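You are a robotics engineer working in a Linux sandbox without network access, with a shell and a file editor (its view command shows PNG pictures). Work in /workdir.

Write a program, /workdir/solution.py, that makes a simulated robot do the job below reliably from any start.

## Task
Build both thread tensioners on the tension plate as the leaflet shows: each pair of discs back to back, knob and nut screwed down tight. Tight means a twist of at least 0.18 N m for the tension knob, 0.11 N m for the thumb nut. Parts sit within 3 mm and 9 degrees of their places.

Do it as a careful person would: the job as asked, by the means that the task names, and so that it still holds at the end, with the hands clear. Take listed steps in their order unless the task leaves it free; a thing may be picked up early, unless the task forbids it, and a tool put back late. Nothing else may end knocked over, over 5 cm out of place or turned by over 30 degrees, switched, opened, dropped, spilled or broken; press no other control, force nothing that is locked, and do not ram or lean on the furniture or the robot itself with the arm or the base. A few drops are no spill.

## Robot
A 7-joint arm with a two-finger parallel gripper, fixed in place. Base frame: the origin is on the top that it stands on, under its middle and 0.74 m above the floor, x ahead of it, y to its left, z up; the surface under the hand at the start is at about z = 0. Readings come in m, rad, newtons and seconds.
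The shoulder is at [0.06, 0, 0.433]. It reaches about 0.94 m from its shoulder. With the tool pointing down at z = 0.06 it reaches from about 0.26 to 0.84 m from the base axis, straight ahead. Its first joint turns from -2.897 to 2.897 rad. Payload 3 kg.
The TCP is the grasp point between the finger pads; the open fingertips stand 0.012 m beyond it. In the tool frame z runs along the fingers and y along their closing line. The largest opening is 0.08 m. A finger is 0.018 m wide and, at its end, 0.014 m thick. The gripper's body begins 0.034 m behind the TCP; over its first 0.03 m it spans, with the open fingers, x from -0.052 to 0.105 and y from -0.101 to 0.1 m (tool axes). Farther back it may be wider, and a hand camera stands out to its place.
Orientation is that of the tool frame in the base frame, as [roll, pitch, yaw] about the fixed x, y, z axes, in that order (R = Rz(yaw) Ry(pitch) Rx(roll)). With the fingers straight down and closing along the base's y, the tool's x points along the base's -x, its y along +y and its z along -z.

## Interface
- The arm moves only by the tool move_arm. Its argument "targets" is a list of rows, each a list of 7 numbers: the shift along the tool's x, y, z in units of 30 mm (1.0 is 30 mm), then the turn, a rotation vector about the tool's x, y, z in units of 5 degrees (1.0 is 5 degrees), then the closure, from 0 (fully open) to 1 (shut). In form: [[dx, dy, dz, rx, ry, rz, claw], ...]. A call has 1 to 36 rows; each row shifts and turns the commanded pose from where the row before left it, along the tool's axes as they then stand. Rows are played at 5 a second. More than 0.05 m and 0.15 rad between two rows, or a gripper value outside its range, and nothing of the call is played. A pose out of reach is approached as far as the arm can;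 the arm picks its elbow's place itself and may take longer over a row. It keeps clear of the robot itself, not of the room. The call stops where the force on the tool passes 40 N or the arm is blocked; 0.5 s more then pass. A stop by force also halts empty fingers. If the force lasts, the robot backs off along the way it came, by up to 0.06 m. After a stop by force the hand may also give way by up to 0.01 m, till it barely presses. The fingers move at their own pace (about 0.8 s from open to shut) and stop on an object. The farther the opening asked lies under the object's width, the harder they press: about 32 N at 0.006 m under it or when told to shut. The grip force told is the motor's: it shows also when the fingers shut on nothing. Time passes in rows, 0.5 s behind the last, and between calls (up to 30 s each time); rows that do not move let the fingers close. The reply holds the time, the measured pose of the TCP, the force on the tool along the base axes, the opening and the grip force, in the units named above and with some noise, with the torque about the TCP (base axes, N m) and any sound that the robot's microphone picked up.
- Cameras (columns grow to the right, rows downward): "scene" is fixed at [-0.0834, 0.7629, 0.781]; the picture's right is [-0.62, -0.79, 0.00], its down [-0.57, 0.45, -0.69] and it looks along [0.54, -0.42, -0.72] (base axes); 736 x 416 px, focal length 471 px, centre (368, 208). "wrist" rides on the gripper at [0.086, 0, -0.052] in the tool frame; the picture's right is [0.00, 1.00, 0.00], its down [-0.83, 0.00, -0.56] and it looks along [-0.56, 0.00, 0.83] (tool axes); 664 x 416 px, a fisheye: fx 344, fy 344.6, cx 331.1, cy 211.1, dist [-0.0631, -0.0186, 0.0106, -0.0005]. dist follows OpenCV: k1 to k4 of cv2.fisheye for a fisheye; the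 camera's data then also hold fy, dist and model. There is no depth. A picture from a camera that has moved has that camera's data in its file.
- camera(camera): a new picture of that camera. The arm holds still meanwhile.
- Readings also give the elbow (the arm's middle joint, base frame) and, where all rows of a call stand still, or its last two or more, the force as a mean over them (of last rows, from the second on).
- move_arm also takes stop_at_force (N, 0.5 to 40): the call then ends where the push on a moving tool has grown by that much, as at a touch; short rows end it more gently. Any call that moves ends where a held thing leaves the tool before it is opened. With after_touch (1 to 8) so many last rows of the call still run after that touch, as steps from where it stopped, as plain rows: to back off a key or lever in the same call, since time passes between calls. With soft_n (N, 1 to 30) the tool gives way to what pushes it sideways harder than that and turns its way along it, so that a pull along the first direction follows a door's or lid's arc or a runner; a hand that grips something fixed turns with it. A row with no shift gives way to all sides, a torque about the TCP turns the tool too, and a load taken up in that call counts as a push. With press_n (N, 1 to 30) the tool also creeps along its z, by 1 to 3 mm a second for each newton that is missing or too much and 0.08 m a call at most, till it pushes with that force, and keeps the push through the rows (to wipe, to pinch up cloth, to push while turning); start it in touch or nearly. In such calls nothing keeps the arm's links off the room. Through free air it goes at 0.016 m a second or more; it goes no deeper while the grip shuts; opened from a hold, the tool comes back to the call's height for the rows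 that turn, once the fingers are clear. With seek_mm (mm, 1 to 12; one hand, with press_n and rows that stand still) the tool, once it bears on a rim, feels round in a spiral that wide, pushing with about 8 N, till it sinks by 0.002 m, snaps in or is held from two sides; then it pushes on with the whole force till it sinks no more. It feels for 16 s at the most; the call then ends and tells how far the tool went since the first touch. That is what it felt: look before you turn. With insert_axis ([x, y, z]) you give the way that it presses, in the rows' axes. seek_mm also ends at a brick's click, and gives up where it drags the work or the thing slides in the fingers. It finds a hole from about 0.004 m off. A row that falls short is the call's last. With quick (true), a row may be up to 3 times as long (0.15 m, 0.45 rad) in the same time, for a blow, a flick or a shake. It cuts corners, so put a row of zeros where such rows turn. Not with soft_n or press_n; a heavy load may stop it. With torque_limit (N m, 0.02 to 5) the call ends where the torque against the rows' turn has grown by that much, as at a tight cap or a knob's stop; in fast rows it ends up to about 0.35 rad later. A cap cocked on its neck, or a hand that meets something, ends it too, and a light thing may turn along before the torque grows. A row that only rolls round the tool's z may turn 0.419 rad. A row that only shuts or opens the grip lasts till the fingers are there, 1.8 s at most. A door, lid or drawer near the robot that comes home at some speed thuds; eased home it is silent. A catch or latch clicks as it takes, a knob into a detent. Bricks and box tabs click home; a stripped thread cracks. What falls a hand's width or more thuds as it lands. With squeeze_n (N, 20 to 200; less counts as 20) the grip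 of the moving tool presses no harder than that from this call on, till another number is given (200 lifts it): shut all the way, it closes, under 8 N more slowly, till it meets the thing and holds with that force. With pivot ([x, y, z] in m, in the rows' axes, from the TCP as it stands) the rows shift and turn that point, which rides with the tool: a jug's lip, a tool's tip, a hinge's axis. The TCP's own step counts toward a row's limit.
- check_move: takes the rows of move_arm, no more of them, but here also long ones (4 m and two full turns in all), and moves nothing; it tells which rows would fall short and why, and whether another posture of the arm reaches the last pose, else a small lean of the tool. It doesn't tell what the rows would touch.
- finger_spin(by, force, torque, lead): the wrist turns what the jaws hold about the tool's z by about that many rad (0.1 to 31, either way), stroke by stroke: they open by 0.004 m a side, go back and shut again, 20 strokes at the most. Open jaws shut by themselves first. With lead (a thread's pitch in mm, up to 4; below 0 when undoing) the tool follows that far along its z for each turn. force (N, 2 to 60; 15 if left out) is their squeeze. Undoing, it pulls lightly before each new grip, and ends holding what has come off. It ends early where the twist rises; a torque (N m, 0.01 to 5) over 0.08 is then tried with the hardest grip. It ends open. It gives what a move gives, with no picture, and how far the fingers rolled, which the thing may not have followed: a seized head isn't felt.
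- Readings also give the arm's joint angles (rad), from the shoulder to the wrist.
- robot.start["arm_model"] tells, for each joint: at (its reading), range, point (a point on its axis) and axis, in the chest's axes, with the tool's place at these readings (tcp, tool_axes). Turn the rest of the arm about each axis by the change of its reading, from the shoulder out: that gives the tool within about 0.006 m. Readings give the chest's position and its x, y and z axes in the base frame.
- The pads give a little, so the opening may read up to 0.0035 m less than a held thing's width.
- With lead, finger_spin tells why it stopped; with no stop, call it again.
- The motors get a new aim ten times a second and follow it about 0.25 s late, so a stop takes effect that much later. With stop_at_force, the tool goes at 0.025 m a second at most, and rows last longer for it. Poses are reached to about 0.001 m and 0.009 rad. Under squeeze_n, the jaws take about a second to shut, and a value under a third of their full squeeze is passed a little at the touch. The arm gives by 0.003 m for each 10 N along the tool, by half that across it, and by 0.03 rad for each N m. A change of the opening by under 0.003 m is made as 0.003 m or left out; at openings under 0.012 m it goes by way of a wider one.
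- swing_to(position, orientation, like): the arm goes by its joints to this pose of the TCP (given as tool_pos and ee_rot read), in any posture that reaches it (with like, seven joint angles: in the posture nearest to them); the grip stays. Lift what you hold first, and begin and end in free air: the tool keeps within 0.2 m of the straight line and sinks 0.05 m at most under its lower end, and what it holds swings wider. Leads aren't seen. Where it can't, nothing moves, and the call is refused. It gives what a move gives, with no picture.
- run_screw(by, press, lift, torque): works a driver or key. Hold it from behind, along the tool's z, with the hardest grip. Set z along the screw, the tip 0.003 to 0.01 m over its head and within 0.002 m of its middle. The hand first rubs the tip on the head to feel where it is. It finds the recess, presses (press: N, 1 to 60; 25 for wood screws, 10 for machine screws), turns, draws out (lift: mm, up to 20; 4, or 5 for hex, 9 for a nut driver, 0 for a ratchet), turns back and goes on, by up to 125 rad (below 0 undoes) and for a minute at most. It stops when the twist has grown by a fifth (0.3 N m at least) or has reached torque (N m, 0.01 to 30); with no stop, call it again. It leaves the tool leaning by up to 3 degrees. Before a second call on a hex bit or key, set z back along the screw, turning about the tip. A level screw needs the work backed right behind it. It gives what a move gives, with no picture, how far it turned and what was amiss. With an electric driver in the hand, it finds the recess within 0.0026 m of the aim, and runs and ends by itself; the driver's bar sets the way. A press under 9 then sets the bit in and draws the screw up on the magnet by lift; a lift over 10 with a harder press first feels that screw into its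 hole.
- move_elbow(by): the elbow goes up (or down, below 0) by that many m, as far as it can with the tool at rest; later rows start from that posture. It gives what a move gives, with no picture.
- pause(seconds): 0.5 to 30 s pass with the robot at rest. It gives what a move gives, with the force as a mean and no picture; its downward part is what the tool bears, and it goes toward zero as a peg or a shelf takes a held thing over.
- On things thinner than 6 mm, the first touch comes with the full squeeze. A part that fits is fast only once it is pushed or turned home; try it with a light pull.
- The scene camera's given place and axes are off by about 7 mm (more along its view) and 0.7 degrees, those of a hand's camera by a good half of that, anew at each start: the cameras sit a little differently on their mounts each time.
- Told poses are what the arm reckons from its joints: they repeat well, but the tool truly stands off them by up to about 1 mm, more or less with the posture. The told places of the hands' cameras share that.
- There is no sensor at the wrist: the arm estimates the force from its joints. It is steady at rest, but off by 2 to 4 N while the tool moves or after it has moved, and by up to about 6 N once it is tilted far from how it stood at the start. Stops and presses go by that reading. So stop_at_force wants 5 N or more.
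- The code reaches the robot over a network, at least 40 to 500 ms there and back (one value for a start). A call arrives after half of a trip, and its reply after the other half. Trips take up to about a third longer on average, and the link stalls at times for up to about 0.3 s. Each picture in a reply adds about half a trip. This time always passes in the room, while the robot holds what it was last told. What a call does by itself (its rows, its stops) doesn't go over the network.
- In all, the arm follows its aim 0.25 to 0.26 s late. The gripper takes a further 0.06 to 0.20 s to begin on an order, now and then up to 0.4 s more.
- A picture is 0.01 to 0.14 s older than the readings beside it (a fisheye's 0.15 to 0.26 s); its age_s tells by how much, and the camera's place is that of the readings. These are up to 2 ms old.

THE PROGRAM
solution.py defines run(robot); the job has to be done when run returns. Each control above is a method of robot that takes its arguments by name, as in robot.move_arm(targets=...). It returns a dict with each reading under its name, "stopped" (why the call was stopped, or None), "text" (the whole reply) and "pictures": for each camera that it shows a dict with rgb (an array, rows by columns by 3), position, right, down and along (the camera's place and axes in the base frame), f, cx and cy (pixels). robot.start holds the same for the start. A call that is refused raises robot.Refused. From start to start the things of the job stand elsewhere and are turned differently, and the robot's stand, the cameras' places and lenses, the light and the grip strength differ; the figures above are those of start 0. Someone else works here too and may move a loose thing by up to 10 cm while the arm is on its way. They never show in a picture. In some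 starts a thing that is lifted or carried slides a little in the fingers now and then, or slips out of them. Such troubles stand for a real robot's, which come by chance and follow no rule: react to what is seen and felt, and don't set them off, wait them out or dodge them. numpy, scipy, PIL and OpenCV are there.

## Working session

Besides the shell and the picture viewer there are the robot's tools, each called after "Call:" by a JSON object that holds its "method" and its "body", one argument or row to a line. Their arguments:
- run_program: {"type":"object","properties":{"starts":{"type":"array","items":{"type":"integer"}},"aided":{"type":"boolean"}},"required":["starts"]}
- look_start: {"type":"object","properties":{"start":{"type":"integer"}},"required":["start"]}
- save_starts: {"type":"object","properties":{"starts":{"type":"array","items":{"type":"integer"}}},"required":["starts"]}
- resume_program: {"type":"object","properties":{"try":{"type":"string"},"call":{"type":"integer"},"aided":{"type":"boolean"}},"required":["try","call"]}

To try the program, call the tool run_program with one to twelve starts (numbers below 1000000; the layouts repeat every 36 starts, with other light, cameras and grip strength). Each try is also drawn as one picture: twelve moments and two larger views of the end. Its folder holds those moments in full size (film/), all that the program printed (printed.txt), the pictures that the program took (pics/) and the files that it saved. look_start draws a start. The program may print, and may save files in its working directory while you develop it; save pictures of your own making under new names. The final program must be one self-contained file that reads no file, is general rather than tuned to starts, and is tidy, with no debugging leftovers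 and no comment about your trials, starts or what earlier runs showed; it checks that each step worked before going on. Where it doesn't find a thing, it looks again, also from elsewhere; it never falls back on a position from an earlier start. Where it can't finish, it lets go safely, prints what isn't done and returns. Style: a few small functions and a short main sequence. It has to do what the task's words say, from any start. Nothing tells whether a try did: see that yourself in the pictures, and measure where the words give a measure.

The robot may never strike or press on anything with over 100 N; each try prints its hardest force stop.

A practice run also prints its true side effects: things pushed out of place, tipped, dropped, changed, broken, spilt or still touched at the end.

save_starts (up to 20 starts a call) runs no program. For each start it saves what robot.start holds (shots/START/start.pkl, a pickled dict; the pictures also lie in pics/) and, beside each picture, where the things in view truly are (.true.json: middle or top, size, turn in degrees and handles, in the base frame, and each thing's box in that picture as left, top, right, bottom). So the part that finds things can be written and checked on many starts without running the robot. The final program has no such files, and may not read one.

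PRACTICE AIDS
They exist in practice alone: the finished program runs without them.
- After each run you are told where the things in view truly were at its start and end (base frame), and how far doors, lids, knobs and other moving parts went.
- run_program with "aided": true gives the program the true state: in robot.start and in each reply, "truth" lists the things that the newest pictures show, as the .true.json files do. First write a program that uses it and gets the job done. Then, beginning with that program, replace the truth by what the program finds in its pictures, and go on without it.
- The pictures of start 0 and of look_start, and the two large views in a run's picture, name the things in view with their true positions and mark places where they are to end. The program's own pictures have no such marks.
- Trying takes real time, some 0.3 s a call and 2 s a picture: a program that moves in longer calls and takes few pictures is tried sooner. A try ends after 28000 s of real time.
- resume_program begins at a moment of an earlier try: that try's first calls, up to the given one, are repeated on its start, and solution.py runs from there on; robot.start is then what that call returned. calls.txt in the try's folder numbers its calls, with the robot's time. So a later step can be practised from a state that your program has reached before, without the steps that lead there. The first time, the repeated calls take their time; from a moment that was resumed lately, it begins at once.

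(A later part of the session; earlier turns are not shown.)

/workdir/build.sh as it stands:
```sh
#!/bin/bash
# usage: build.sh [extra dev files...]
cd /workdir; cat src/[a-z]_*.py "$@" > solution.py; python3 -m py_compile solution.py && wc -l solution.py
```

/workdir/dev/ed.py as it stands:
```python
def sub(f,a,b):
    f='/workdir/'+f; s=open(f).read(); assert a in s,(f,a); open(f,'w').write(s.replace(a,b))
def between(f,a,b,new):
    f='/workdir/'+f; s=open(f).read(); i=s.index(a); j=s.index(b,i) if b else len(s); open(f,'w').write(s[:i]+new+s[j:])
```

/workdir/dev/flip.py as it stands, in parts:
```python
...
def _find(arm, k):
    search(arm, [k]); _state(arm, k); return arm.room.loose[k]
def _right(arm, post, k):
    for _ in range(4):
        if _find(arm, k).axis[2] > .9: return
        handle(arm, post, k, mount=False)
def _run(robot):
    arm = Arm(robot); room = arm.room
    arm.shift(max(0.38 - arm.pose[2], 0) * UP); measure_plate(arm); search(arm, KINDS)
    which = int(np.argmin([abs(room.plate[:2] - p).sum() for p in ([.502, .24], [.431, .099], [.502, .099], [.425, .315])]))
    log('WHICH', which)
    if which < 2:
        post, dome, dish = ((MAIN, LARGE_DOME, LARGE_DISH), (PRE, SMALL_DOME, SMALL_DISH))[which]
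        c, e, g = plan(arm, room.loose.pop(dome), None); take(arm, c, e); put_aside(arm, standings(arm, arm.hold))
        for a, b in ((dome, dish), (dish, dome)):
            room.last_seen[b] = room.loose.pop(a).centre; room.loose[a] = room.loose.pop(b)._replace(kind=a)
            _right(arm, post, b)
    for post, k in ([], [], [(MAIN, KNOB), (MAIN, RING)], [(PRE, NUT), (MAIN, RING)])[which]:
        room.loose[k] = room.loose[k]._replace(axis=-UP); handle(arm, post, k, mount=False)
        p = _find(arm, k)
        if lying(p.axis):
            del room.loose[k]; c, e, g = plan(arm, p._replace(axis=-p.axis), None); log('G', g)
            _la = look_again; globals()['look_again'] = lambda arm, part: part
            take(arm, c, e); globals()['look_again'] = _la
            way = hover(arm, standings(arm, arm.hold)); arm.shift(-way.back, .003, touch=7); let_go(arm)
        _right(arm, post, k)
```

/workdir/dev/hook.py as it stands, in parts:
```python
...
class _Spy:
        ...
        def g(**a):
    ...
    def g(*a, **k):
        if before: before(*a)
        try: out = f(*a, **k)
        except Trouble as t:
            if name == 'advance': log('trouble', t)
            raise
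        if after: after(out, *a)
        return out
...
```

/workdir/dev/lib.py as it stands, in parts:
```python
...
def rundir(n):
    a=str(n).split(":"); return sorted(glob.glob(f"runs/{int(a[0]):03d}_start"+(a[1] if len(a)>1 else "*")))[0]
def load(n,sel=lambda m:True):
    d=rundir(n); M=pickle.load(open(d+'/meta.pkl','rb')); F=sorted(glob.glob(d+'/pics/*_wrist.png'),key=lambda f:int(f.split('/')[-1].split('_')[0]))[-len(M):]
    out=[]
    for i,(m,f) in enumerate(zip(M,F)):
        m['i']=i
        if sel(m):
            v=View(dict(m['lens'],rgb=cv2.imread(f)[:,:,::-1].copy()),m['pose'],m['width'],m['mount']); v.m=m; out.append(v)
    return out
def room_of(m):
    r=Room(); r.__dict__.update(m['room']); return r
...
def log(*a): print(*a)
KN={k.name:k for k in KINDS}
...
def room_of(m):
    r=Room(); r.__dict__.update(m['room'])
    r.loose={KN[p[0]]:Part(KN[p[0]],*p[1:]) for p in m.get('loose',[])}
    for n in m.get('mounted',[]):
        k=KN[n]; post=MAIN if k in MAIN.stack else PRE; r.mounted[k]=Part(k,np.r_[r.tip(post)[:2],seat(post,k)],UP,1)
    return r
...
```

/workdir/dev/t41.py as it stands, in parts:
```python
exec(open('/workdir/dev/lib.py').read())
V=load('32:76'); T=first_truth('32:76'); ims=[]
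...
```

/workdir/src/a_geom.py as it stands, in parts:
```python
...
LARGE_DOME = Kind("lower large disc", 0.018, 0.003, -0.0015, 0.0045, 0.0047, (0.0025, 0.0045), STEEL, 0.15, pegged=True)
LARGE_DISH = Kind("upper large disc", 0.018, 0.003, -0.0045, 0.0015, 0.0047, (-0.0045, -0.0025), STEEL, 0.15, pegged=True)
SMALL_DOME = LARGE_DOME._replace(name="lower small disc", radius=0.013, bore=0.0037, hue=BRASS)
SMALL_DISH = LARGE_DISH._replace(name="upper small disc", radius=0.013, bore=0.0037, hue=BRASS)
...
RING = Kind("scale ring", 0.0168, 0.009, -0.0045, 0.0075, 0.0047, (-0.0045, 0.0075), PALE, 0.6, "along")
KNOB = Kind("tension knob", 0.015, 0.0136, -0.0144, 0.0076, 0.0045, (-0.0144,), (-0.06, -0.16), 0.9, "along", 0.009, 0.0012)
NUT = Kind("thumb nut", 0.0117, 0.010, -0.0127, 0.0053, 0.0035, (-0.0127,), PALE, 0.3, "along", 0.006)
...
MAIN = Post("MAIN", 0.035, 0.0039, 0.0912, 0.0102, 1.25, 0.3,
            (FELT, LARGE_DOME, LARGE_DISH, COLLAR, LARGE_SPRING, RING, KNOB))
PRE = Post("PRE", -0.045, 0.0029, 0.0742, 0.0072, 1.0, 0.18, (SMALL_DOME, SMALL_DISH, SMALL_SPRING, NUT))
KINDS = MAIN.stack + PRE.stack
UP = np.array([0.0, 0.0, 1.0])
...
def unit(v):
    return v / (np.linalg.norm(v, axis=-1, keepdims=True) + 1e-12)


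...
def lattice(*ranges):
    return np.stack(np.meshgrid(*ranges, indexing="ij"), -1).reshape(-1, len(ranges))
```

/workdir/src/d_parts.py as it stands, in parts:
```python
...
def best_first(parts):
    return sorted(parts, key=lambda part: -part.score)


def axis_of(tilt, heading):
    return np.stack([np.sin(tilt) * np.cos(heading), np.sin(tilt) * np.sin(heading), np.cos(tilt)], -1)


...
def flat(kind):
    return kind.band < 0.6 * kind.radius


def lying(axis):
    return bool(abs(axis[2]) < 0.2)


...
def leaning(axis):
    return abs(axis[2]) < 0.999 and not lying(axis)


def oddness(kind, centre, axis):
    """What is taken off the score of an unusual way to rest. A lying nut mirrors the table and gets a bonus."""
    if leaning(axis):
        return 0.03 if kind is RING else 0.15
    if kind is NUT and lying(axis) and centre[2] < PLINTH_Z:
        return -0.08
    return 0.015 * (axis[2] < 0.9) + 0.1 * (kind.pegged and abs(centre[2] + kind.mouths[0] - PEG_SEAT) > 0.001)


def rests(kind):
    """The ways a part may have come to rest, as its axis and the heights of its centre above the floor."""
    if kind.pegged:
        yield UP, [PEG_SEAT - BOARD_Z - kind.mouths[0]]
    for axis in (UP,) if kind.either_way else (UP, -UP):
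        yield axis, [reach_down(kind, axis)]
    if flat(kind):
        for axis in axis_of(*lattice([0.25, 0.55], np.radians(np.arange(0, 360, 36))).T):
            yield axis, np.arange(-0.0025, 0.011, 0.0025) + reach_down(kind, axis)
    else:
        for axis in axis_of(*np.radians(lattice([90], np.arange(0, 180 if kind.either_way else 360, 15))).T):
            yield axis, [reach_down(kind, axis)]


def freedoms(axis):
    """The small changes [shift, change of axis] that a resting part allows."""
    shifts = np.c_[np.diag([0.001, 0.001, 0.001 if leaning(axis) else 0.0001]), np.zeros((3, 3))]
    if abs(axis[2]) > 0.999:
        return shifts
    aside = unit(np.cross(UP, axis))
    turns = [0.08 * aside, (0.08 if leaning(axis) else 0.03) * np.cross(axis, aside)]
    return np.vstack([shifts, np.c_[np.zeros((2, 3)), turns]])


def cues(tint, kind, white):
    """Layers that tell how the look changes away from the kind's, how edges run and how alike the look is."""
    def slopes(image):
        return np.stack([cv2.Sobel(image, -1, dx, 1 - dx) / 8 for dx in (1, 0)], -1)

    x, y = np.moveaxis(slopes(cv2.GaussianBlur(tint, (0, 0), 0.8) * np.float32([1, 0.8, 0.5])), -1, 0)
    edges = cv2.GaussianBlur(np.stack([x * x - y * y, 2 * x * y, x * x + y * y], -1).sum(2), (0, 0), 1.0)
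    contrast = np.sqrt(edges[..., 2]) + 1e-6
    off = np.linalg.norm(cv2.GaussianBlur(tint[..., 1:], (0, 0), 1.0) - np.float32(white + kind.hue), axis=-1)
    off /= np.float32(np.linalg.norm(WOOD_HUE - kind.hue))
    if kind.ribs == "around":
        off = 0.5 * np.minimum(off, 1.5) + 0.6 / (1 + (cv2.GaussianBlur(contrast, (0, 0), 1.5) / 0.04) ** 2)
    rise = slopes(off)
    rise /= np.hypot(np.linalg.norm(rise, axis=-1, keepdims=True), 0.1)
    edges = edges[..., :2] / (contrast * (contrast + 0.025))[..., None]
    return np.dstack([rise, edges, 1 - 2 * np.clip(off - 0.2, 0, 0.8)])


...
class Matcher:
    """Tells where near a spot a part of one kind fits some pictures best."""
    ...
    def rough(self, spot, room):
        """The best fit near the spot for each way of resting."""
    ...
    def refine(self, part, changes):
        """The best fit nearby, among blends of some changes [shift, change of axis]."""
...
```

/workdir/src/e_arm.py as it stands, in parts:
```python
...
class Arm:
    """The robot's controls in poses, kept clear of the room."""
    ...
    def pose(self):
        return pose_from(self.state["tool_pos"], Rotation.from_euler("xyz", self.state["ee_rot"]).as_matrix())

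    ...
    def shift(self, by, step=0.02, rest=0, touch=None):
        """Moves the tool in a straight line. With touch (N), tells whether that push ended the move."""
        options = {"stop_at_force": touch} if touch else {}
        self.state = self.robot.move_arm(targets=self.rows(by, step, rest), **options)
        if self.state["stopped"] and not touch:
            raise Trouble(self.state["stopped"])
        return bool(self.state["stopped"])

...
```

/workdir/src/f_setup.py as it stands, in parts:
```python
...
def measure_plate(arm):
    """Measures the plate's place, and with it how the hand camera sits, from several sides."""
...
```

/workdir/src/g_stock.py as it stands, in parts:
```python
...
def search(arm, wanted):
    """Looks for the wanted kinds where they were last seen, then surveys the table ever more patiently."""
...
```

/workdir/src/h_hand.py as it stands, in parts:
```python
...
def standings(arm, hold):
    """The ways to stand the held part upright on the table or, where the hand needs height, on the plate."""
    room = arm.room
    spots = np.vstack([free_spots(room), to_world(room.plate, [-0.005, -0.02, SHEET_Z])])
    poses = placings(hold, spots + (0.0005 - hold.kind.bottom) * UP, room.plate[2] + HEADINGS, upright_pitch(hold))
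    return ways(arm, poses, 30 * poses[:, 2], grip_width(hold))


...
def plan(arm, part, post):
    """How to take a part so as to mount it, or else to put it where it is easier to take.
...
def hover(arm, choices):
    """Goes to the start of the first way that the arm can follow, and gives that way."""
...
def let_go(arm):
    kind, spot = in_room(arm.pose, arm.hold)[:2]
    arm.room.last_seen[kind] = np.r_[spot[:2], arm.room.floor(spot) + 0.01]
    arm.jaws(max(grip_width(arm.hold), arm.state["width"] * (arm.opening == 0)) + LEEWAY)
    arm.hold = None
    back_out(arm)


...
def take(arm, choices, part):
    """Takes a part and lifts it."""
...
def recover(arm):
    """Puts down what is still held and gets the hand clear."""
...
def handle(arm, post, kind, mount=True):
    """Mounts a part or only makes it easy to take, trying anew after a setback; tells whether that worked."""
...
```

View /workdir/v/a.png

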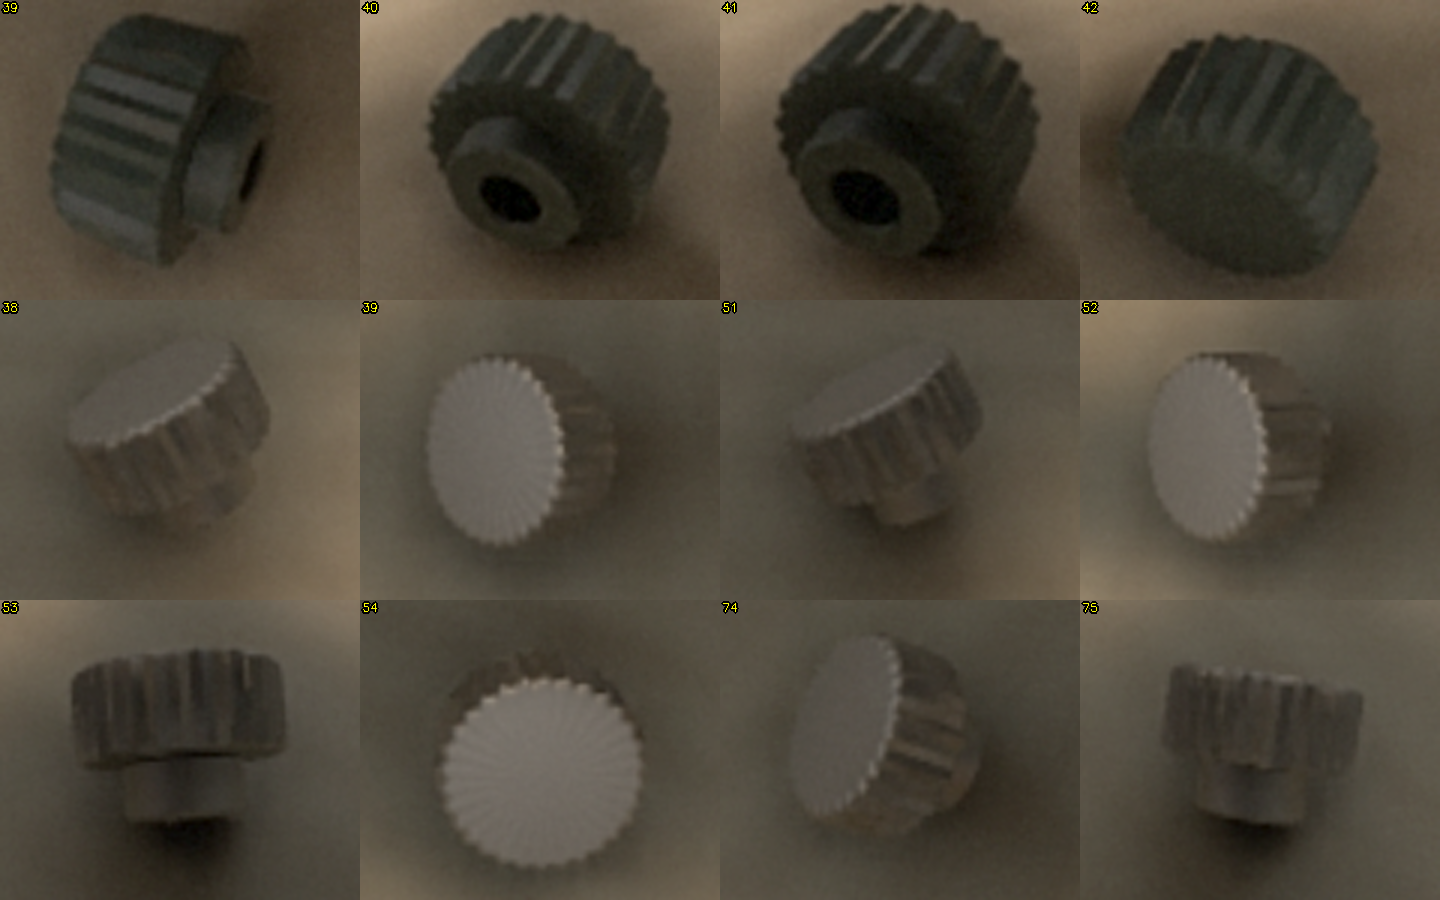

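```bash
cd /workdir; cat > /tmp/e.py <<'EOF'
import sys; sys.path.insert(0,'/workdir/dev')
from ed import *
sub('src/d_parts.py','''        for axis in axis_of(*np.radians(lattice([90], np.arange(0, 180 if kind.either_way else 360, 15))).T):
''','''        tilts = [90, 55] if kind.hub else [90]
        for axis in axis_of(*np.radians(lattice(tilts, np.arange(0, 180 if kind.either_way else 360, 15))).T):
''')
EOF
python3 /tmp/e.py; cat > dev/t44.py <<'EOF'
from lib import *
import re
for r in sys.argv[1:]:
    V=load(r); L=open(rundir(r)+'/log.txt').read().splitlines(); n=0
    for l in L:
        m=re.search(r'inspect (\[.*?\]) (.*?) ([\d.-]+) tilt \d+ (\[.*?\]) (.*)',l)
        if not m or m[2] not in ('thumb nut','tension knob') or float(m[3])<.2: continue
        n+=1
        if n>9: break
        spot=np.array(eval(m[1])); idx=eval(m[4]); vs=[V[i] for i in idx]; room=room_of(vs[-1].m); k=KN[m[2]]; room.loose.pop(k,None)
        M=Matcher(k,spot,vs,vs[-1].m['white']); F=list(M.rough(spot,room)); out=[]
        for t in (0,55,90,180):
            f=best_first([f for f in F if abs(np.degrees(np.arccos(f.axis[2]))-t)<3])[0]; g=M.refine(f,freedoms(f.axis)); out.append(round(float(g.score+oddness(*f[:3])),2))
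        print(r,k.name,len(vs),out,m[5])
EOF
export OMP_NUM_THREADS=1; (timeout 500 python3 dev/t44.py 36:201 36:219 32:109 32:75 > /tmp/o1 &  timeout 500 python3 dev/t44.py 32:76 32:77 32:80 32:81 32:82 32:101 31:73 26:64 > /tmp/o2; wait); cat /tmp/o1 /tmp/o2
```

```text
36:201 tension knob 2 [0.46, 0.41, 0.27, 0.28] ('tension knob', [-0.5, 1.0, 0.0], 0)
36:201 thumb nut 2 [0.49, 0.36, 0.22, 0.22] ('thumb nut', [-0.4, 1.3, 0.0], 0)
36:201 thumb nut 2 [0.19, 0.45, 0.2, 0.18] ('thumb nut', [2.8, 7.1, 0.5], 56)
36:201 thumb nut 2 [0.07, 0.13, 0.12, 0.06] ('tension knob', [13.9, -7.3, 0.5], 0)
36:201 thumb nut 2 [0.19, 0.44, 0.17, 0.08] ('thumb nut', [-0.4, 0.4, 0.4], 56)
36:201 thumb nut 4 [0.21, 0.43, 0.21, 0.15] ('thumb nut', [-2.0, 0.4, 0.5], 56)
36:201 thumb nut 2 [0.19, 0.32, 0.2, 0.13] ('thumb nut', [1.0, 3.6, 0.6], 56)
36:201 thumb nut 2 [0.19, 0.37, 0.16, 0.12] ('thumb nut', [-0.7, 1.0, 0.5], 56)
36:201 thumb nut 2 [0.19, 0.37, 0.17, 0.13] ('thumb nut', [0.1, 3.9, 0.9], 56)
36:219 tension knob 2 [0.54, 0.48, 0.37, 0.32] ('tension knob', [-0.8, 0.4, 0.0], 0)
36:219 thumb nut 2 [0.58, 0.49, 0.28, 0.24] ('thumb nut', [-0.7, 0.8, 0.0], 0)
36:219 tension knob 4 [0.41, 0.45, 0.51, 0.23] ('tension knob', [0.3, 0.7, 0.3], 96)
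32:109 tension knob 2 [0.64, 0.59, 0.4, 0.4] ('tension knob', [-0.1, 0.1, -0.0], 0)
32:109 thumb nut 4 [0.29, 0.23, 0.31, 0.15] ('thumb nut', [-0.4, 1.0, 0.2], 94)
32:109 thumb nut 4 [0.28, 0.23, 0.3, 0.17] ('thumb nut', [-0.5, 0.9, 0.3], 94)
32:109 thumb nut 4 [0.23, 0.22, 0.23, 0.12] ('thumb nut', [0.7, 0.7, -0.0], 94)
32:109 thumb nut 4 [0.19, 0.2, 0.26, 0.12] ('thumb nut', [0.5, 0.1, 0.0], 94)
32:109 thumb nut 4 [0.36, 0.28, 0.19, 0.16] ('thumb nut', [0.2, 0.8, 0.1], 0)
32:109 thumb nut 2 [0.53, 0.4, 0.27, 0.25] ('thumb nut', [0.6, 0.1, 0.0], 0)
32:75 tension knob 2 [0.56, 0.51, 0.37, 0.37] ('tension knob', [-0.9, -0.3, -0.0], 0)
32:75 thumb nut 2 [0.6, 0.5, 0.25, 0.24] ('thumb nut', [-1.0, 0.4, 0.0], 0)
32:76 tension knob 2 [0.55, 0.5, 0.27, 0.41] ('tension knob', [-0.3, 0.6, -0.0], 0)
32:76 thumb nut 2 [0.51, 0.38, 0.25, 0.25] ('thumb nut', [-0.1, 0.4, -0.0], 0)
32:76 tension knob 2 [0.57, 0.54, 0.35, 0.34] ('tension knob', [0.2, -0.2, -0.0], 0)
32:77 tension knob 2 [0.58, 0.54, 0.39, 0.39] ('tension knob', [-0.5, 0.4, -0.0], 0)
32:77 thumb nut 2 [0.64, 0.49, 0.33, 0.29] ('thumb nut', [-1.1, 0.1, -0.0], 0)
32:80 tension knob 2 [0.58, 0.5, 0.34, 0.37] ('tension knob', [-0.2, -0.3, -0.1], 0)
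32:80 thumb nut 2 [0.57, 0.41, 0.29, 0.28] ('thumb nut', [0.1, 0.1, 0.0], 0)
32:81 tension knob 2 [0.63, 0.6, 0.44, 0.41] ('tension knob', [-0.6, 0.3, -0.0], 0)
32:81 thumb nut 2 [0.58, 0.54, 0.29, 0.35] ('thumb nut', [-0.3, 0.2, 0.0], 0)
32:81 thumb nut 2 [0.52, 0.4, 0.27, 0.27] ('thumb nut', [-0.2, 1.0, -0.0], 0)
32:82 tension knob 2 [0.52, 0.49, 0.36, 0.34] ('tension knob', [-0.2, 0.2, -0.0], 0)
32:82 thumb nut 2 [0.56, 0.44, 0.3, 0.25] ('thumb nut', [0.3, -0.4, 0.1], 0)
32:101 thumb nut 2 [0.7, 0.6, 0.39, 0.33] ('thumb nut', [-0.5, 0.2, -0.0], 0)
32:101 tension knob 2 [0.61, 0.55, 0.4, 0.36] ('tension knob', [-0.7, 0.2, -0.0], 0)
31:73 tension knob 2 [0.63, 0.55, 0.39, 0.38] ('tension knob', [0.7, -0.2, -0.0], 0)
31:73 thumb nut 4 [0.3, 0.23, 0.3, 0.16] ('thumb nut', [2.0, 0.9, -0.3], 94)
31:73 thumb nut 4 [0.31, 0.28, 0.36, 0.15] ('thumb nut', [1.7, 1.0, -0.1], 94)
31:73 thumb nut 2 [0.23, 0.26, 0.41, 0.19] ('thumb nut', [10.5, 12.8, -0.8], 94)
31:73 thumb nut 2 [0.29, 0.23, 0.24, 0.16] ('thumb nut', [-13.8, 17.0, 2.9], 0)
31:73 thumb nut 2 [0.17, 0.26, 0.2, 0.17] ('small tension disc', [68.1, 3.6, -21.7], 180)
31:73 thumb nut 2 [0.24, 0.39, 0.24, 0.21] ('small tension disc', [11.1, -21.4, 0.5], 180)
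31:73 thumb nut 2 [0.04, 0.15, 0.14, 0.08] ('peg board', [37.9, 106.7, -0.7], 0)
31:73 thumb nut 2 [0.1, 0.16, 0.15, 0.12] ('peg board', [4.1, 83.8, -0.3], 0)
26:64 tension knob 2 [0.52, 0.5, 0.34, 0.36] ('tension knob', [-0.8, -0.4, -0.0], 0)
26:64 thumb nut 2 [0.58, 0.46, 0.28, 0.28] ('thumb nut', [-0.5, -0.3, 0.0], 0)
```

```bash
cd /workdir; cat > /tmp/e.py <<'EOF'
import sys,re; sys.path.insert(0,'/workdir/dev')
from ed import *
between('src/d_parts.py','def freedoms(axis):','def cues','''def freedoms(part):
    """The small changes [shift, change of axis] that a resting part allows."""
    axis, propped = part.axis, leaning(part.axis) and flat(part.kind)
    shifts = np.c_[np.diag([0.001, 0.001, 0.001 if propped else 0.0001]), np.zeros((3, 3))]
    if abs(axis[2]) > 0.999:
        return shifts
    aside = unit(np.cross(UP, axis))
    turns = [0.08 * aside, (0.08 if propped else 0.03) * np.cross(axis, aside)]
    return np.vstack([shifts, np.c_[np.zeros((2, 3)), turns]])


''')
for f in ('src/d_parts.py','src/h_hand.py','dev/t44.py'):
    s=open(f).read(); open(f,'w').write(re.sub(r'freedoms\((\w+)\.axis\)',r'freedoms(\1)',s))
EOF
python3 /tmp/e.py; export OMP_NUM_THREADS=1; (timeout 500 python3 dev/t44.py 36:201 36:219 32:109 32:75 > /tmp/o1 &  timeout 500 python3 dev/t44.py 32:76 32:77 32:81 32:82 31:73 26:64 > /tmp/o2; wait); cat /tmp/o1 /tmp/o2 | sed 's/tension //g; s/thumb //g'
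```

```text
36:201 knob 2 [0.46, 0.38, 0.27, 0.28] ('knob', [-0.5, 1.0, 0.0], 0)
36:201 nut 2 [0.49, 0.28, 0.22, 0.22] ('nut', [-0.4, 1.3, 0.0], 0)
36:201 nut 2 [0.19, 0.44, 0.2, 0.18] ('nut', [2.8, 7.1, 0.5], 56)
36:201 nut 2 [0.07, 0.12, 0.12, 0.06] ('knob', [13.9, -7.3, 0.5], 0)
36:201 nut 2 [0.19, 0.43, 0.17, 0.08] ('nut', [-0.4, 0.4, 0.4], 56)
36:201 nut 4 [0.21, 0.38, 0.21, 0.15] ('nut', [-2.0, 0.4, 0.5], 56)
36:201 nut 2 [0.19, 0.3, 0.2, 0.13] ('nut', [1.0, 3.6, 0.6], 56)
36:201 nut 2 [0.19, 0.29, 0.16, 0.12] ('nut', [-0.7, 1.0, 0.5], 56)
36:201 nut 2 [0.19, 0.29, 0.17, 0.13] ('nut', [0.1, 3.9, 0.9], 56)
36:219 knob 2 [0.54, 0.46, 0.37, 0.32] ('knob', [-0.8, 0.4, 0.0], 0)
36:219 nut 2 [0.58, 0.39, 0.28, 0.24] ('nut', [-0.7, 0.8, 0.0], 0)
36:219 knob 4 [0.41, 0.41, 0.51, 0.23] ('knob', [0.3, 0.7, 0.3], 96)
32:109 knob 2 [0.64, 0.57, 0.4, 0.4] ('knob', [-0.1, 0.1, -0.0], 0)
32:109 nut 4 [0.29, 0.23, 0.31, 0.15] ('nut', [-0.4, 1.0, 0.2], 94)
32:109 nut 4 [0.28, 0.23, 0.3, 0.17] ('nut', [-0.5, 0.9, 0.3], 94)
32:109 nut 4 [0.23, 0.2, 0.23, 0.12] ('nut', [0.7, 0.7, -0.0], 94)
32:109 nut 4 [0.19, 0.2, 0.26, 0.12] ('nut', [0.5, 0.1, 0.0], 94)
32:109 nut 4 [0.36, 0.25, 0.19, 0.16] ('nut', [0.2, 0.8, 0.1], 0)
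32:109 nut 2 [0.53, 0.37, 0.27, 0.25] ('nut', [0.6, 0.1, 0.0], 0)
32:75 knob 2 [0.56, 0.49, 0.37, 0.37] ('knob', [-0.9, -0.3, -0.0], 0)
32:75 nut 2 [0.6, 0.4, 0.25, 0.24] ('nut', [-1.0, 0.4, 0.0], 0)
32:76 knob 2 [0.55, 0.47, 0.27, 0.41] ('knob', [-0.3, 0.6, -0.0], 0)
32:76 nut 2 [0.51, 0.3, 0.25, 0.25] ('nut', [-0.1, 0.4, -0.0], 0)
32:76 knob 2 [0.57, 0.5, 0.35, 0.34] ('knob', [0.2, -0.2, -0.0], 0)
32:77 knob 2 [0.58, 0.52, 0.39, 0.39] ('knob', [-0.5, 0.4, -0.0], 0)
32:77 nut 2 [0.64, 0.41, 0.33, 0.29] ('nut', [-1.1, 0.1, -0.0], 0)
32:81 knob 2 [0.63, 0.6, 0.44, 0.41] ('knob', [-0.6, 0.3, -0.0], 0)
32:81 nut 2 [0.58, 0.44, 0.29, 0.35] ('nut', [-0.3, 0.2, 0.0], 0)
32:81 nut 2 [0.52, 0.36, 0.27, 0.27] ('nut', [-0.2, 1.0, -0.0], 0)
32:82 knob 2 [0.52, 0.48, 0.36, 0.34] ('knob', [-0.2, 0.2, -0.0], 0)
32:82 nut 2 [0.56, 0.38, 0.3, 0.25] ('nut', [0.3, -0.4, 0.1], 0)
31:73 knob 2 [0.63, 0.54, 0.39, 0.38] ('knob', [0.7, -0.2, -0.0], 0)
31:73 nut 4 [0.3, 0.22, 0.3, 0.16] ('nut', [2.0, 0.9, -0.3], 94)
31:73 nut 4 [0.31, 0.27, 0.36, 0.15] ('nut', [1.7, 1.0, -0.1], 94)
31:73 nut 2 [0.23, 0.26, 0.41, 0.19] ('nut', [10.5, 12.8, -0.8], 94)
31:73 nut 2 [0.29, 0.22, 0.24, 0.16] ('nut', [-13.8, 17.0, 2.9], 0)
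31:73 nut 2 [0.17, 0.23, 0.2, 0.17] ('small disc', [68.1, 3.6, -21.7], 180)
31:73 nut 2 [0.24, 0.37, 0.24, 0.21] ('small disc', [11.1, -21.4, 0.5], 180)
31:73 nut 2 [0.04, 0.16, 0.14, 0.08] ('peg board', [37.9, 106.7, -0.7], 0)
31:73 nut 2 [0.1, 0.16, 0.15, 0.12] ('peg board', [4.1, 83.8, -0.3], 0)
26:64 knob 2 [0.52, 0.45, 0.34, 0.36] ('knob', [-0.8, -0.4, -0.0], 0)
26:64 nut 2 [0.58, 0.39, 0.28, 0.28] ('nut', [-0.5, -0.3, 0.0], 0)
```

```bash
cd /workdir; cat > /tmp/e.py <<'EOF'
import sys,re; sys.path.insert(0,'/workdir/dev')
from ed import *
sub('src/d_parts.py','return 0.03 if kind is RING else 0.15','return {NUT: 0, KNOB: 0.03, RING: 0.03}.get(kind, 0.15)')
between('dev/flip.py','def _run(robot):',None,'''def _down(arm, extra):
    h = arm.hold; way = hover(arm, standings(arm, h._replace(kind=h.kind._replace(bottom=h.kind.bottom - extra))))
    arm.shift(-way.back, .003, touch=7); arm.shift(-.006 * UP, .001, touch=6); let_go(arm)
def _run(robot):
    arm = Arm(robot); room = arm.room
    arm.shift(max(0.38 - arm.pose[2], 0) * UP); measure_plate(arm); search(arm, KINDS)
    which = int(np.argmin([abs(room.plate[:2] - p).sum() for p in ([.325, .315], [.453, -.219], [.502, .099], [.425, .315])]))
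    log('WHICH', which)
    if which < 2:
        post, dome, dish = ((MAIN, LARGE_DOME, LARGE_DISH), (PRE, SMALL_DOME, SMALL_DISH))[which]
        c, e, g = plan(arm, room.loose.pop(dome), post); take(arm, c, e); _down(arm, .004); _find(arm, dome)
        for a, b in ((dome, dish), (dish, dome)):
            room.last_seen[b] = room.loose.pop(a).centre; room.loose[a] = room.loose.pop(b)._replace(kind=a)
            _right(arm, post, b)
    for post, k in ([], [], [(MAIN, RING), (MAIN, KNOB)], [(MAIN, RING), (PRE, NUT)])[which]:
      try:
        if k is NUT: globals()['TIPPING_TURNS'] = np.radians([84, 82])
        room.loose[k] = room.loose[k]._replace(axis=-UP); handle(arm, post, k, mount=False)
        globals()['TIPPING_TURNS'] = np.radians([80, 77, 74, 71])
        p = _find(arm, k)
        if lying(p.axis):
            del room.loose[k]; c, e, g = plan(arm, p._replace(axis=-p.axis), None); log('G', g)
            _la = look_again; globals()['look_again'] = lambda arm, part: (lambda q: q._replace(axis=-q.axis))(_la(arm, p))
            try: take(arm, c, e)
            finally: globals()['look_again'] = _la
            _down(arm, -.003)
        _right(arm, post, k)
      except (Trouble, IndexError, KeyError) as t: log('HARNESS', repr(t)); recover(arm)
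''')
EOF
python3 /tmp/e.py; ./build.sh dev/hook.py dev/flip.py
```

```text
1727 solution.py
```

Call:
{"method": "run_program", "body": {
  "starts": [213,203,219,201],
  "aided": true
}}

```text
start 213: the program ran to its end; ended at 886 s after 530 calls; force stops 1, the hardest at 40 N; side effects: none; picture: runs/037_start213/film.png
truly, at the start (base frame, m): felt washer middle [-0.003, 0.393, 0.021], turned -176.0 degrees; large tension disc middle [0.134, 0.403, 0.017], turned -176.0 degrees; large tension disc middle [0.533, 0.409, 0.021], turned 160.0 degrees; pressure collar middle [0.061, 0.468, 0.023], turned -176.0 degrees; large coil spring middle [0.413, 0.397, 0.008], turned -119.0 degrees; scale ring middle [0.173, 0.422, 0.011], turned -133.0 degrees; small tension disc middle [0.575, 0.32, 0.017], turned 160.0 degrees; small tension disc middle [0.129, 0.472, 0.021], turned -176.0 degrees; small coil spring middle [0.514, 0.324, 0.02], turned 113.0 degrees; tension knob middle [0.159, 0.236, 0.011], turned 168.0 degrees; thumb nut middle [0.455, 0.212, 0.009], turned -128.0 degrees; leaflet middle [0.438, 0.056, 0.133], turned 175.0 degrees
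truly, at the end (base frame, m): felt washer middle [-0.003, 0.393, 0.021], turned -176.0 degrees; large tension disc middle [0.342, 0.454, 0.003], turned -174.0 degrees; large tension disc middle [0.533, 0.409, 0.021], turned 160.0 degrees; pressure collar middle [0.061, 0.468, 0.023], turned -176.0 degrees; large coil spring middle [0.413, 0.397, 0.008], turned -119.0 degrees; scale ring middle [0.173, 0.422, 0.011], turned -133.0 degrees; small tension disc middle [0.575, 0.32, 0.017], turned 160.0 degrees; small tension disc middle [0.129, 0.472, 0.021], turned -176.0 degrees; small coil spring middle [0.514, 0.324, 0.02], turned 113.0 degrees; tension knob middle [0.159, 0.236, 0.011], turned 168.0 degrees; thumb nut middle [0.455, 0.212, 0.009], turned -128.0 degrees; peg board middle [0.063, 0.433, 0.012], turned -176.0 degrees; peg board middle [0.586, 0.353, 0.012], turned 160.0 degrees
 128    198 WHICH 0
 156    235 STATE lower large disc [274.41 466.14   1.58] [0. 0. 1.] 0.62
 168    255 STATE upper large disc [275.   465.89   1.71] [ 0.  0. -1.] 0.58
 182    274 TIP upper large disc -0.35
 230    358 STATE upper large disc [334.68 455.83   1.69] [ 0.  0. -1.] 0.58
 244    378 TIP upper large disc -0.34
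 304    485 STATE upper large disc [285.72 455.53   1.69] [ 0.  0. -1.] 0.56
 313    501 TIP upper large disc -0.35
 325    526 STATE upper large disc [298.77 492.83   4.52] [0. 0. 1.] 0.53
 337    547 STATE lower large disc [298.32 493.58   4.62] [ 0.  0. -1.] 0.61
 347    564 TIP lower large disc -0.34
 395    644 STATE lower large disc [329.72 460.88   4.62] [ 0.  0. -1.] 0.6
 409    664 TIP lower large disc -0.34
 457    749 STATE lower large disc [330.12 458.24   4.66] [ 0.  0. -1.] 0.6
 467    766 TIP lower large disc -0.35
 516    853 STATE lower large disc [337.71 447.58   4.65] [ 0.  0. -1.] 0.59
 525    870 TIP lower large disc -0.35
cpu 160 wall 914 sim 885.7 calls 530 pics 133

start 203: the program ran to its end; ended at 1175 s after 667 calls; force stops 3, the hardest at 41 N; side effects: none; picture: runs/037_start203/film.png
truly, at the start (base frame, m): felt washer middle [0.305, 0.091, 0.021], turned 118.0 degrees; large tension disc middle [0.369, -0.031, 0.017], turned 118.0 degrees; large tension disc middle [0.579, -0.314, 0.021], turned 138.0 degrees; pressure collar middle [0.399, 0.063, 0.023], turned 118.0 degrees; large coil spring middle [0.727, -0.488, 0.008], turned 57.0 degrees; scale ring middle [0.338, 0.139, 0.014], turned -105.0 degrees; small tension disc middle [0.584, -0.413, 0.017], turned 138.0 degrees; small tension disc middle [0.431, 0.002, 0.021], turned 118.0 degrees; small coil spring middle [0.676, -0.454, 0.02], turned 169.0 degrees; tension knob middle [0.457, -0.333, 0.011], turned -16.0 degrees; thumb nut middle [0.679, -0.234, 0.009], turned -36.0 degrees; peg board middle [0.368, 0.047, 0.012], turned 118.0 degrees
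truly, at the end (base frame, m): felt washer middle [0.305, 0.091, 0.021], turned 118.0 degrees; large tension disc middle [0.369, -0.031, 0.017], turned 118.0 degrees; large tension disc middle [0.579, -0.314, 0.021], turned 138.0 degrees; pressure collar middle [0.399, 0.063, 0.023], turned 118.0 degrees; large coil spring middle [0.727, -0.488, 0.008], turned 57.0 degrees; scale ring middle [0.338, 0.139, 0.014], turned -105.0 degrees; small tension disc middle [0.521, 0.049, 0.003], turned 101.0 degrees; small tension disc middle [0.431, 0.002, 0.021], turned 118.0 degrees; small coil spring middle [0.676, -0.454, 0.02], turned 169.0 degrees; tension knob middle [0.407, -0.331, 0.011], turned -5.0 degrees; thumb nut middle [0.679, -0.234, 0.009], turned -36.0 degrees; peg board middle [0.368, 0.047, 0.012], turned 118.0 degrees
 180    308 WHICH 1
 203    344 STATE lower small disc [522.49 -77.36   1.46] [0. 0. 1.] 0.74
 215    364 STATE upper small disc [522.45 -77.68   1.4 ] [ 0.  0. -1.] 0.7
Setback with the upper small disc: stopped in row 1: the force on the tool passed its limit at 40 N (the readings are from after the stop); the commanded pose is now the measured one
 258    428 TIP upper small disc -0.34
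 310    527 STATE upper small disc [522.55  54.94   1.37] [ 0.  0. -1.] 0.7
Setback with the upper small disc: stopped in row 1: the force on the tool passed its limit at 40 N (the readings are from after the stop); the commanded pose is now the measured one
Setback with the upper small disc: stopped in row 1: the force on the tool passed its limit at 41 N (the readings are from after the stop); the commanded pose is now the measured one
 353    590 ASIDE upper small disc
 371    619 STATE upper small disc [558.2   30.4    1.99] [ 0.  0. -1.] 0.77
 385    641 TIP upper small disc -0.35
 437    744 STATE upper small disc [531.34  87.95   4.52] [0. 0. 1.] 0.75
 449    765 STATE lower small disc [531.4   88.28   4.33] [ 0.  0. -1.] 0.68
 463    786 TIP lower small disc -0.35
 515    886 STATE lower small disc [528.49  81.85   4.3 ] [ 0.  0. -1.] 0.67
 529    908 TIP lower small disc -0.35
 587   1027 STATE lower small disc [521.45  54.9    4.35] [ 0.  0. -1.] 0.68
 601   1048 TIP lower small disc -0.35
Setback with the lower small disc: the hand cannot get there
 601   1048 ASIDE lower small disc
 633   1101 TIP lower small disc -0.35
Setback with the lower small disc: the hand cannot get there
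 633   1101 ASIDE lower small disc
 653   1142 STATE lower small disc [557.9   27.11   4.94] [ 0.  0. -1.] 0.74
 662   1159 TIP lower small disc -0.34
cpu 199 wall 1154 sim 1175.1 calls 667 pics 161

start 219: the program ran to its end; ended at 1354 s after 678 calls; force stops 0; side effects: none; picture: runs/037_start219/film.png
truly, at the start (base frame, m): felt washer middle [0.332, -0.166, 0.021], turned -133.0 degrees; large tension disc middle [0.425, -0.064, 0.017], turned -133.0 degrees; large tension disc middle [0.599, 0.282, 0.021], turned -101.0 degrees; pressure collar middle [0.327, -0.067, 0.023], turned -133.0 degrees; large coil spring middle [0.469, 0.248, 0.008], turned 114.0 degrees; scale ring middle [0.231, -0.206, 0.006], turned 77.0 degrees; small tension disc middle [0.681, 0.336, 0.017], turned -101.0 degrees; small tension disc middle [0.374, -0.017, 0.021], turned -133.0 degrees; small coil spring middle [0.692, 0.172, 0.012], turned 146.0 degrees; tension knob middle [0.341, 0.159, 0.011], turned -146.0 degrees; thumb nut middle [0.788, 0.256, 0.009], turned -1.0 degrees; peg board middle [0.647, 0.343, 0.012], turned -101.0 degrees
truly, at the end (base frame, m): large tension disc middle [0.425, -0.064, 0.017], turned -133.0 degrees; large tension disc middle [0.599, 0.282, 0.021], turned -101.0 degrees; large coil spring middle [0.469, 0.248, 0.008], turned 114.0 degrees; scale ring middle [0.324, 0.243, 0.006], turned 79.0 degrees; small tension disc middle [0.681, 0.336, 0.017], turned -101.0 degrees; small coil spring middle [0.692, 0.172, 0.012], turned 146.0 degrees; tension knob middle [0.348, 0.267, 0.015], turned -13.0 degrees; thumb nut middle [0.788, 0.256, 0.009], turned -1.0 degrees; peg board middle [0.647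, 0.343, 0.012], turned -101.0 degrees; peg board middle [0.353, -0.091, 0.012], turned -133.0 degrees
 131    228 WHICH 2
 143    251 TIP scale ring -0.35
 200    356 STATE scale ring [330.34 303.71   7.73] [ 0.  0. -1.] 0.62
 200    356 STATE scale ring [330.34 303.71   7.73] [ 0.  0. -1.] 0.62
 214    379 TIP scale ring -0.35
 269    489 STATE scale ring [327.84 252.22   7.92] [ 0.  0. -1.] 0.58
 280    511 TIP scale ring -0.35
 641   1264 STATE scale ring None None None
 641   1264 HARNESS KeyError(Kind(name='scale ring', radius=0.0168, band=0.009, bottom=-0.0045, top=0.0075, bore=0.0047, mouths=(-0.0045, 0.0075), hue=(0.05, -0.02), wall=0.6, ribs='along', hub=0, tap
 651   1292 TIP tension knob -0.35
 670   1331 STATE tension knob [357.24 269.02  15.16] [ 0.    1.   -0.08] 0.48
 670   1331 G <function standings at 0x7f416029a160>
 677   1352 HARNESS Trouble('the fingers met something at the tension knob')
cpu 310 wall 1352 sim 1353.4 calls 678 pics 195

start 201: the program ran to its end; ended at 914 s after 511 calls; force stops 0; side effects: none; picture: runs/037_start201/film.png
truly, at the start (base frame, m): felt washer middle [0.142, 0.387, 0.021], turned -175.0 degrees; large tension disc middle [0.279, 0.399, 0.017], turned -175.0 degrees; large tension disc middle [0.601, 0.309, 0.021], turned 179.0 degrees; pressure collar middle [0.204, 0.463, 0.023], turned -175.0 degrees; large coil spring middle [0.44, 0.227, 0.008], turned 45.0 degrees; scale ring middle [0.167, 0.188, 0.006], turned 171.0 degrees; small tension disc middle [0.669, 0.238, 0.017], turned 179.0 degrees; small tension disc middle [0.273, 0.469, 0.021], turned -175.0 degrees; small coil spring middle [0.658, 0.213, 0.013], turned -23.0 degrees; tension knob middle [0.345,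 0.489, 0.011], turned -174.0 degrees; thumb nut middle [0.641, 0.428, 0.009], turned 20.0 degrees; leaflet middle [0.466, 0.037, 0.133], turned -164.0 degrees; peg board middle [0.669, 0.273, 0.012], turned 179.0 degrees
truly, at the end (base frame, m): large tension disc middle [0.279, 0.399, 0.017], turned -175.0 degrees; large tension disc middle [0.601, 0.309, 0.021], turned 179.0 degrees; pressure collar middle [0.204, 0.463, 0.023], turned -175.0 degrees; large coil spring middle [0.44, 0.227, 0.008], turned 45.0 degrees; scale ring middle [0.116, 0.564, 0.016], turned -104.0 degrees; small tension disc middle [0.669, 0.238, 0.017], turned 179.0 degrees; small tension disc middle [0.273, 0.469, 0.021], turned -175.0 degrees; small coil spring middle [0.658, 0.213, 0.013], turned -23.0 degrees; tension knob middle [0.345, 0.489, 0.011], turned -174.0 degrees; thumb nut middle [0.176, 0.565, 0.012], turned 108.0 degrees; peg board middle [0.208, 0.428, 0.012], turned -175.0 degrees
 120    188 WHICH 3
 135    209 TIP scale ring 0.77
 153    247 STATE scale ring [251.24 576.35   7.62] [ 0.  0. -1.] 0.5
 153    247 STATE scale ring [251.24 576.35   7.62] [ 0.  0. -1.] 0.5
 167    268 TIP scale ring -0.35
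 458    790 STATE scale ring None None None
 458    790 HARNESS KeyError(Kind(name='scale ring', radius=0.0168, band=0.009, bottom=-0.0045, top=0.0075, bore=0.0047, mouths=(-0.0045, 0.0075), hue=(0.05, -0.02), wall=0.6, ribs='along', hub=0, tap
 473    840 TIP thumb nut 0.87
 493    885 STATE thumb nut [177.85 566.85  11.97] [ 0.95  0.3  -0.1 ] 0.33
 493    885 G <function standings at 0x7f9d819fe160>
 504    913 HARNESS Trouble('the fingers met something at the thumb nut')
cpu 255 wall 987 sim 913.8 calls 505 pics 141
```

```bash
cd /workdir; p(){ awk -v a=$2 -v b=$3 '$1>=a && $1<=b' runs/037_start$1/log.txt | awk '{$1=$1};1' | cut -c1-150; echo; }; p 203 215 232; sed -n 220,229p runs/037_start203/calls.txt | tr '\n' ';'; p 219 280 345 | head -12; p 219 670 680; p 201 493 505; grep -E "limit at" runs/037_start213/log.txt | cut -c1-100; p 213 516 530;  grep -h -E "tipped" runs/037_start2*/log.txt | awk '{$1=$1};1' | cut -c1-70
```

```text
215 364 inspect [0.522, -0.077, 0.001] upper small disc 0.7 tilt 180 [61, 62, 63, 64]
215 364 STATE upper small disc [522.45 -77.68 1.4 ] [ 0. 0. -1.] 0.7
215 364 advance upper small disc False
215 364 plan tippings [522.45 -77.68 1.4 ] [ 0. 0. -1.]
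220 373 again [0. 0. 0.] 0.7 0.7 unseen 65
228 382 stopped move_arm stopped in row 1: the force on the tool passed its limit at 40 N (the readings are from after the stop); the commanded pose i
228 382 trouble stopped in row 1: the force on the tool passed its limit at 40 N (the readings are from after the stop); the commanded pose is now the
229 383 touch recover [ 0.92 -1.04 1.18]
231 386 advance upper small disc False

220 373.0 s camera;221 375.2 s move_arm;222 376.5 s move_arm;223 377.4 s move_arm;224 378.3 s move_arm;225 379.2 s move_arm;226 380.1 s move_arm;227 381.0 s move_arm;228 382.1 s move_arm;229 383.3 s move_arm;280 511 hold [ 3.18 -0. 9.15] [ 0.35 -0. 0.94] 0.0328 33.1 [ 0.33 0.25 0.02 -2.61 -0.35 0. ]
280 511 TIP scale ring -0.35
285 528 tipped [0.32 0.4 0.04 1.57 0.94 0. ]
292 537 inspect [0.325, 0.333, 0.012] scale ring 0.0034 tilt 37 [76, 77] ('scale ring', [13.3, 53.8, 0.3], 90)
292 537 overview
331 605 inspect [0.704, 0.398, 0.018] scale ring 0.0891 tilt 14 [89, 90] ('small tension disc', [9.2, 59.1, 2.6], 180)
337 616 inspect [0.698, 0.246, 0.012] scale ring 0.12 tilt 16 [91, 92] ('small coil spring', [17.7, 67.6, -4.6], 0)

670 1331 inspect [0.361, 0.263, 0.01] tension knob 0.48 tilt 95 [190, 191, 192, 193] ('tension knob', [0.2, 0.6, 0.4], 96)
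670 1331 STATE tension knob [357.24 269.02 15.16] [ 0. 1. -0.08] 0.48
670 1331 plan standings [357.24 269.02 15.16] [-0. -1. 0.08]
670 1331 G <function standings at 0x7f416029a160>
676 1349 again [ 0.01 -0.02 0.12] 0.42 0.48 194
677 1352 touch <genexpr> [-0.73 -6.73 17. ]
677 1352 HARNESS Trouble('the fingers met something at the tension knob')

493 885 inspect [0.176, 0.565, 0.01] thumb nut 0.33 tilt 95 [136, 137, 138, 139] ('thumb nut', [-1.7, 0.7, 0.3], 94)
493 885 STATE thumb nut [177.85 566.85 11.97] [ 0.95 0.3 -0.1 ] 0.33
493 885 plan standings [177.85 566.85 11.97] [-0.95 -0.3 0.1 ]
493 885 G <function standings at 0x7f9d819fe160>
495 899 refused swing_to it found no way there; nothing moved [ 2.49 1.27 -0.87 2.1 -0.09 0.12 -1.29]
495 899 refused swing_to it found no way there; nothing moved [ 2.7 1.15 -0.93 2.23 0.02 0.22 -1.37]
495 899 refused swing_to it found no way there; nothing moved [ 2.55 1.04 -0.98 2.23 -0.26 0.18 -1.29]
495 899 refused swing_to it found no way there; nothing moved [ 2.62 1.08 -0.97 2.32 -0.22 0.12 -1.26]
496 900 refused swing_to it found no way there; nothing moved [ 2.7 0.94 -1.14 2.31 -0.09 0.25 -1.54]
498 904 refused swing_to it found no way there; nothing moved [ 2.49 1.27 -0.87 2.1 -0.09 0.12 -1.29]
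503 910 again [ 0.03 -0.1 0.17] 0.41 0.33 140
504 913 touch <genexpr> [-6.28 -2.09 12.94]
504 913 HARNESS Trouble('the fingers met something at the thumb nut')

 311    498   stopped move_arm stopped in row 3: the force on the tool passed its limit at 40 N (the
516 853 inspect [0.327, 0.437, 0.012] lower large disc 0.59 tilt 180 [128, 129, 130, 131] ('large tension disc', [0.7, 0.6, 0.2], 0)
516 853 STATE lower large disc [337.71 447.58 4.65] [ 0. 0. -1.] 0.59
516 853 advance lower large disc False
516 853 plan tippings [337.71 447.58 4.65] [ 0. 0. -1.]
521 862 again [0. 0. 0.] 0.59 0.59 unseen 132
525 870 hold [ 5.99 0. 10.54] [ 0.34 -0. 0.94] 0.0345 37.0 [ 0.34 0.45 0.02 -2.1 -0.35 0. ]
525 870 TIP lower large disc -0.35
530 886 tipped [0.23 0.56 0.04 2.35 0.94 0. ]

140 224 tipped [ 0.3 0.6 0.05 -2.88 -0.52 0.01]
172 282 tipped [ 0. 0.6 0.04 2.87 0.94 -0. ]
479 858 tipped [ 0.29 0.6 0.05 -2.89 -0.56 0.01]
263 444 tipped [ 0.56 0.19 0.04 1.31 0.9 -0. ]
390 657 tipped [0.56 0.19 0.04 1.31 0.89 0.01]
468 802 tipped [ 0.56 0.19 0.04 1.31 0.89 -0. ]
534 924 tipped [0.56 0.19 0.04 1.32 0.89 0.01]
667 1175 tipped [0.56 0.19 0.04 1.31 0.89 0. ]
187 289 tipped [0.23 0.56 0.04 2.35 0.94 0. ]
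249 393 tipped [0.18 0.56 0.04 2.36 0.96 0. ]
318 517 tipped [0.23 0.56 0.04 2.36 0.95 0. ]
352 579 tipped [0.23 0.56 0.04 2.36 0.95 0. ]
414 680 tipped [0.23 0.56 0.04 2.36 0.94 0.01]
472 781 tipped [ 0.23 0.56 0.04 2.35 0.95 -0. ]
530 886 tipped [0.23 0.56 0.04 2.35 0.94 0. ]
148 267 tipped [ 0.33 0.41 0.04 1.57 0.95 -0. ]
219 396 tipped [ 0.32 0.4 0.04 1.57 0.95 -0.01]
285 528 tipped [0.32 0.4 0.04 1.57 0.94 0. ]
657 1310 tipped [ 0.36 0.37 0.04 1.56 0.94 -0.01]
```

```bash
cd /workdir; p(){ awk -v a=$2 -v b=$3 '$1>=a && $1<=b' runs/037_start$1/log.txt | awk '{$1=$1};1' | cut -c1-130; echo; }; p 213 305 313; sed -n 307,313p runs/037_start213/calls.txt | tr '\n' ';'; p 203 588 603 | head -12; p 203 625 634 | head
```

```text
309 494 again [0. 0. 0.] 0.56 0.56 unseen 80
311 498 stopped move_arm stopped in row 3: the force on the tool passed its limit at 40 N (the readings are from after the stop); 
311 498 touch <genexpr> [0.01 0.04 1.19]
313 501 hold [ 6.34 -0. 11.65] [ 0.34 -0. 0.94] 0.0345 36.6 [ 0.28 0.45 0.01 -2.1 -0.35 0. ]
313 501 TIP upper large disc -0.35

307 492.7 s check_move;308 493.8 s pause;309 493.9 s camera;310 496.0 s move_arm;311 497.5 s move_arm;312 499.2 s move_arm;313 501.4 s move_arm;592 1036 again [0. 0. 0.] 0.68 0.68 unseen 150
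601 1048 hold [ 6.32 0. 10.31] [0.34 0. 0.94] 0.0241 42.8 [ 0.52 0.06 0.02 2.88 -0.35 -0. ]
601 1048 TIP lower small disc -0.35
601 1048 trouble the hand cannot get there
601 1048 ASIDE lower small disc

633 1101 hold [ 6.43 -0. 10.59] [ 0.34 -0. 0.94] 0.0245 42.8 [ 0.56 0.03 0.02 2.36 -0.35 0. ]
633 1101 TIP lower small disc -0.35
633 1101 trouble the hand cannot get there
633 1101 ASIDE lower small disc
```

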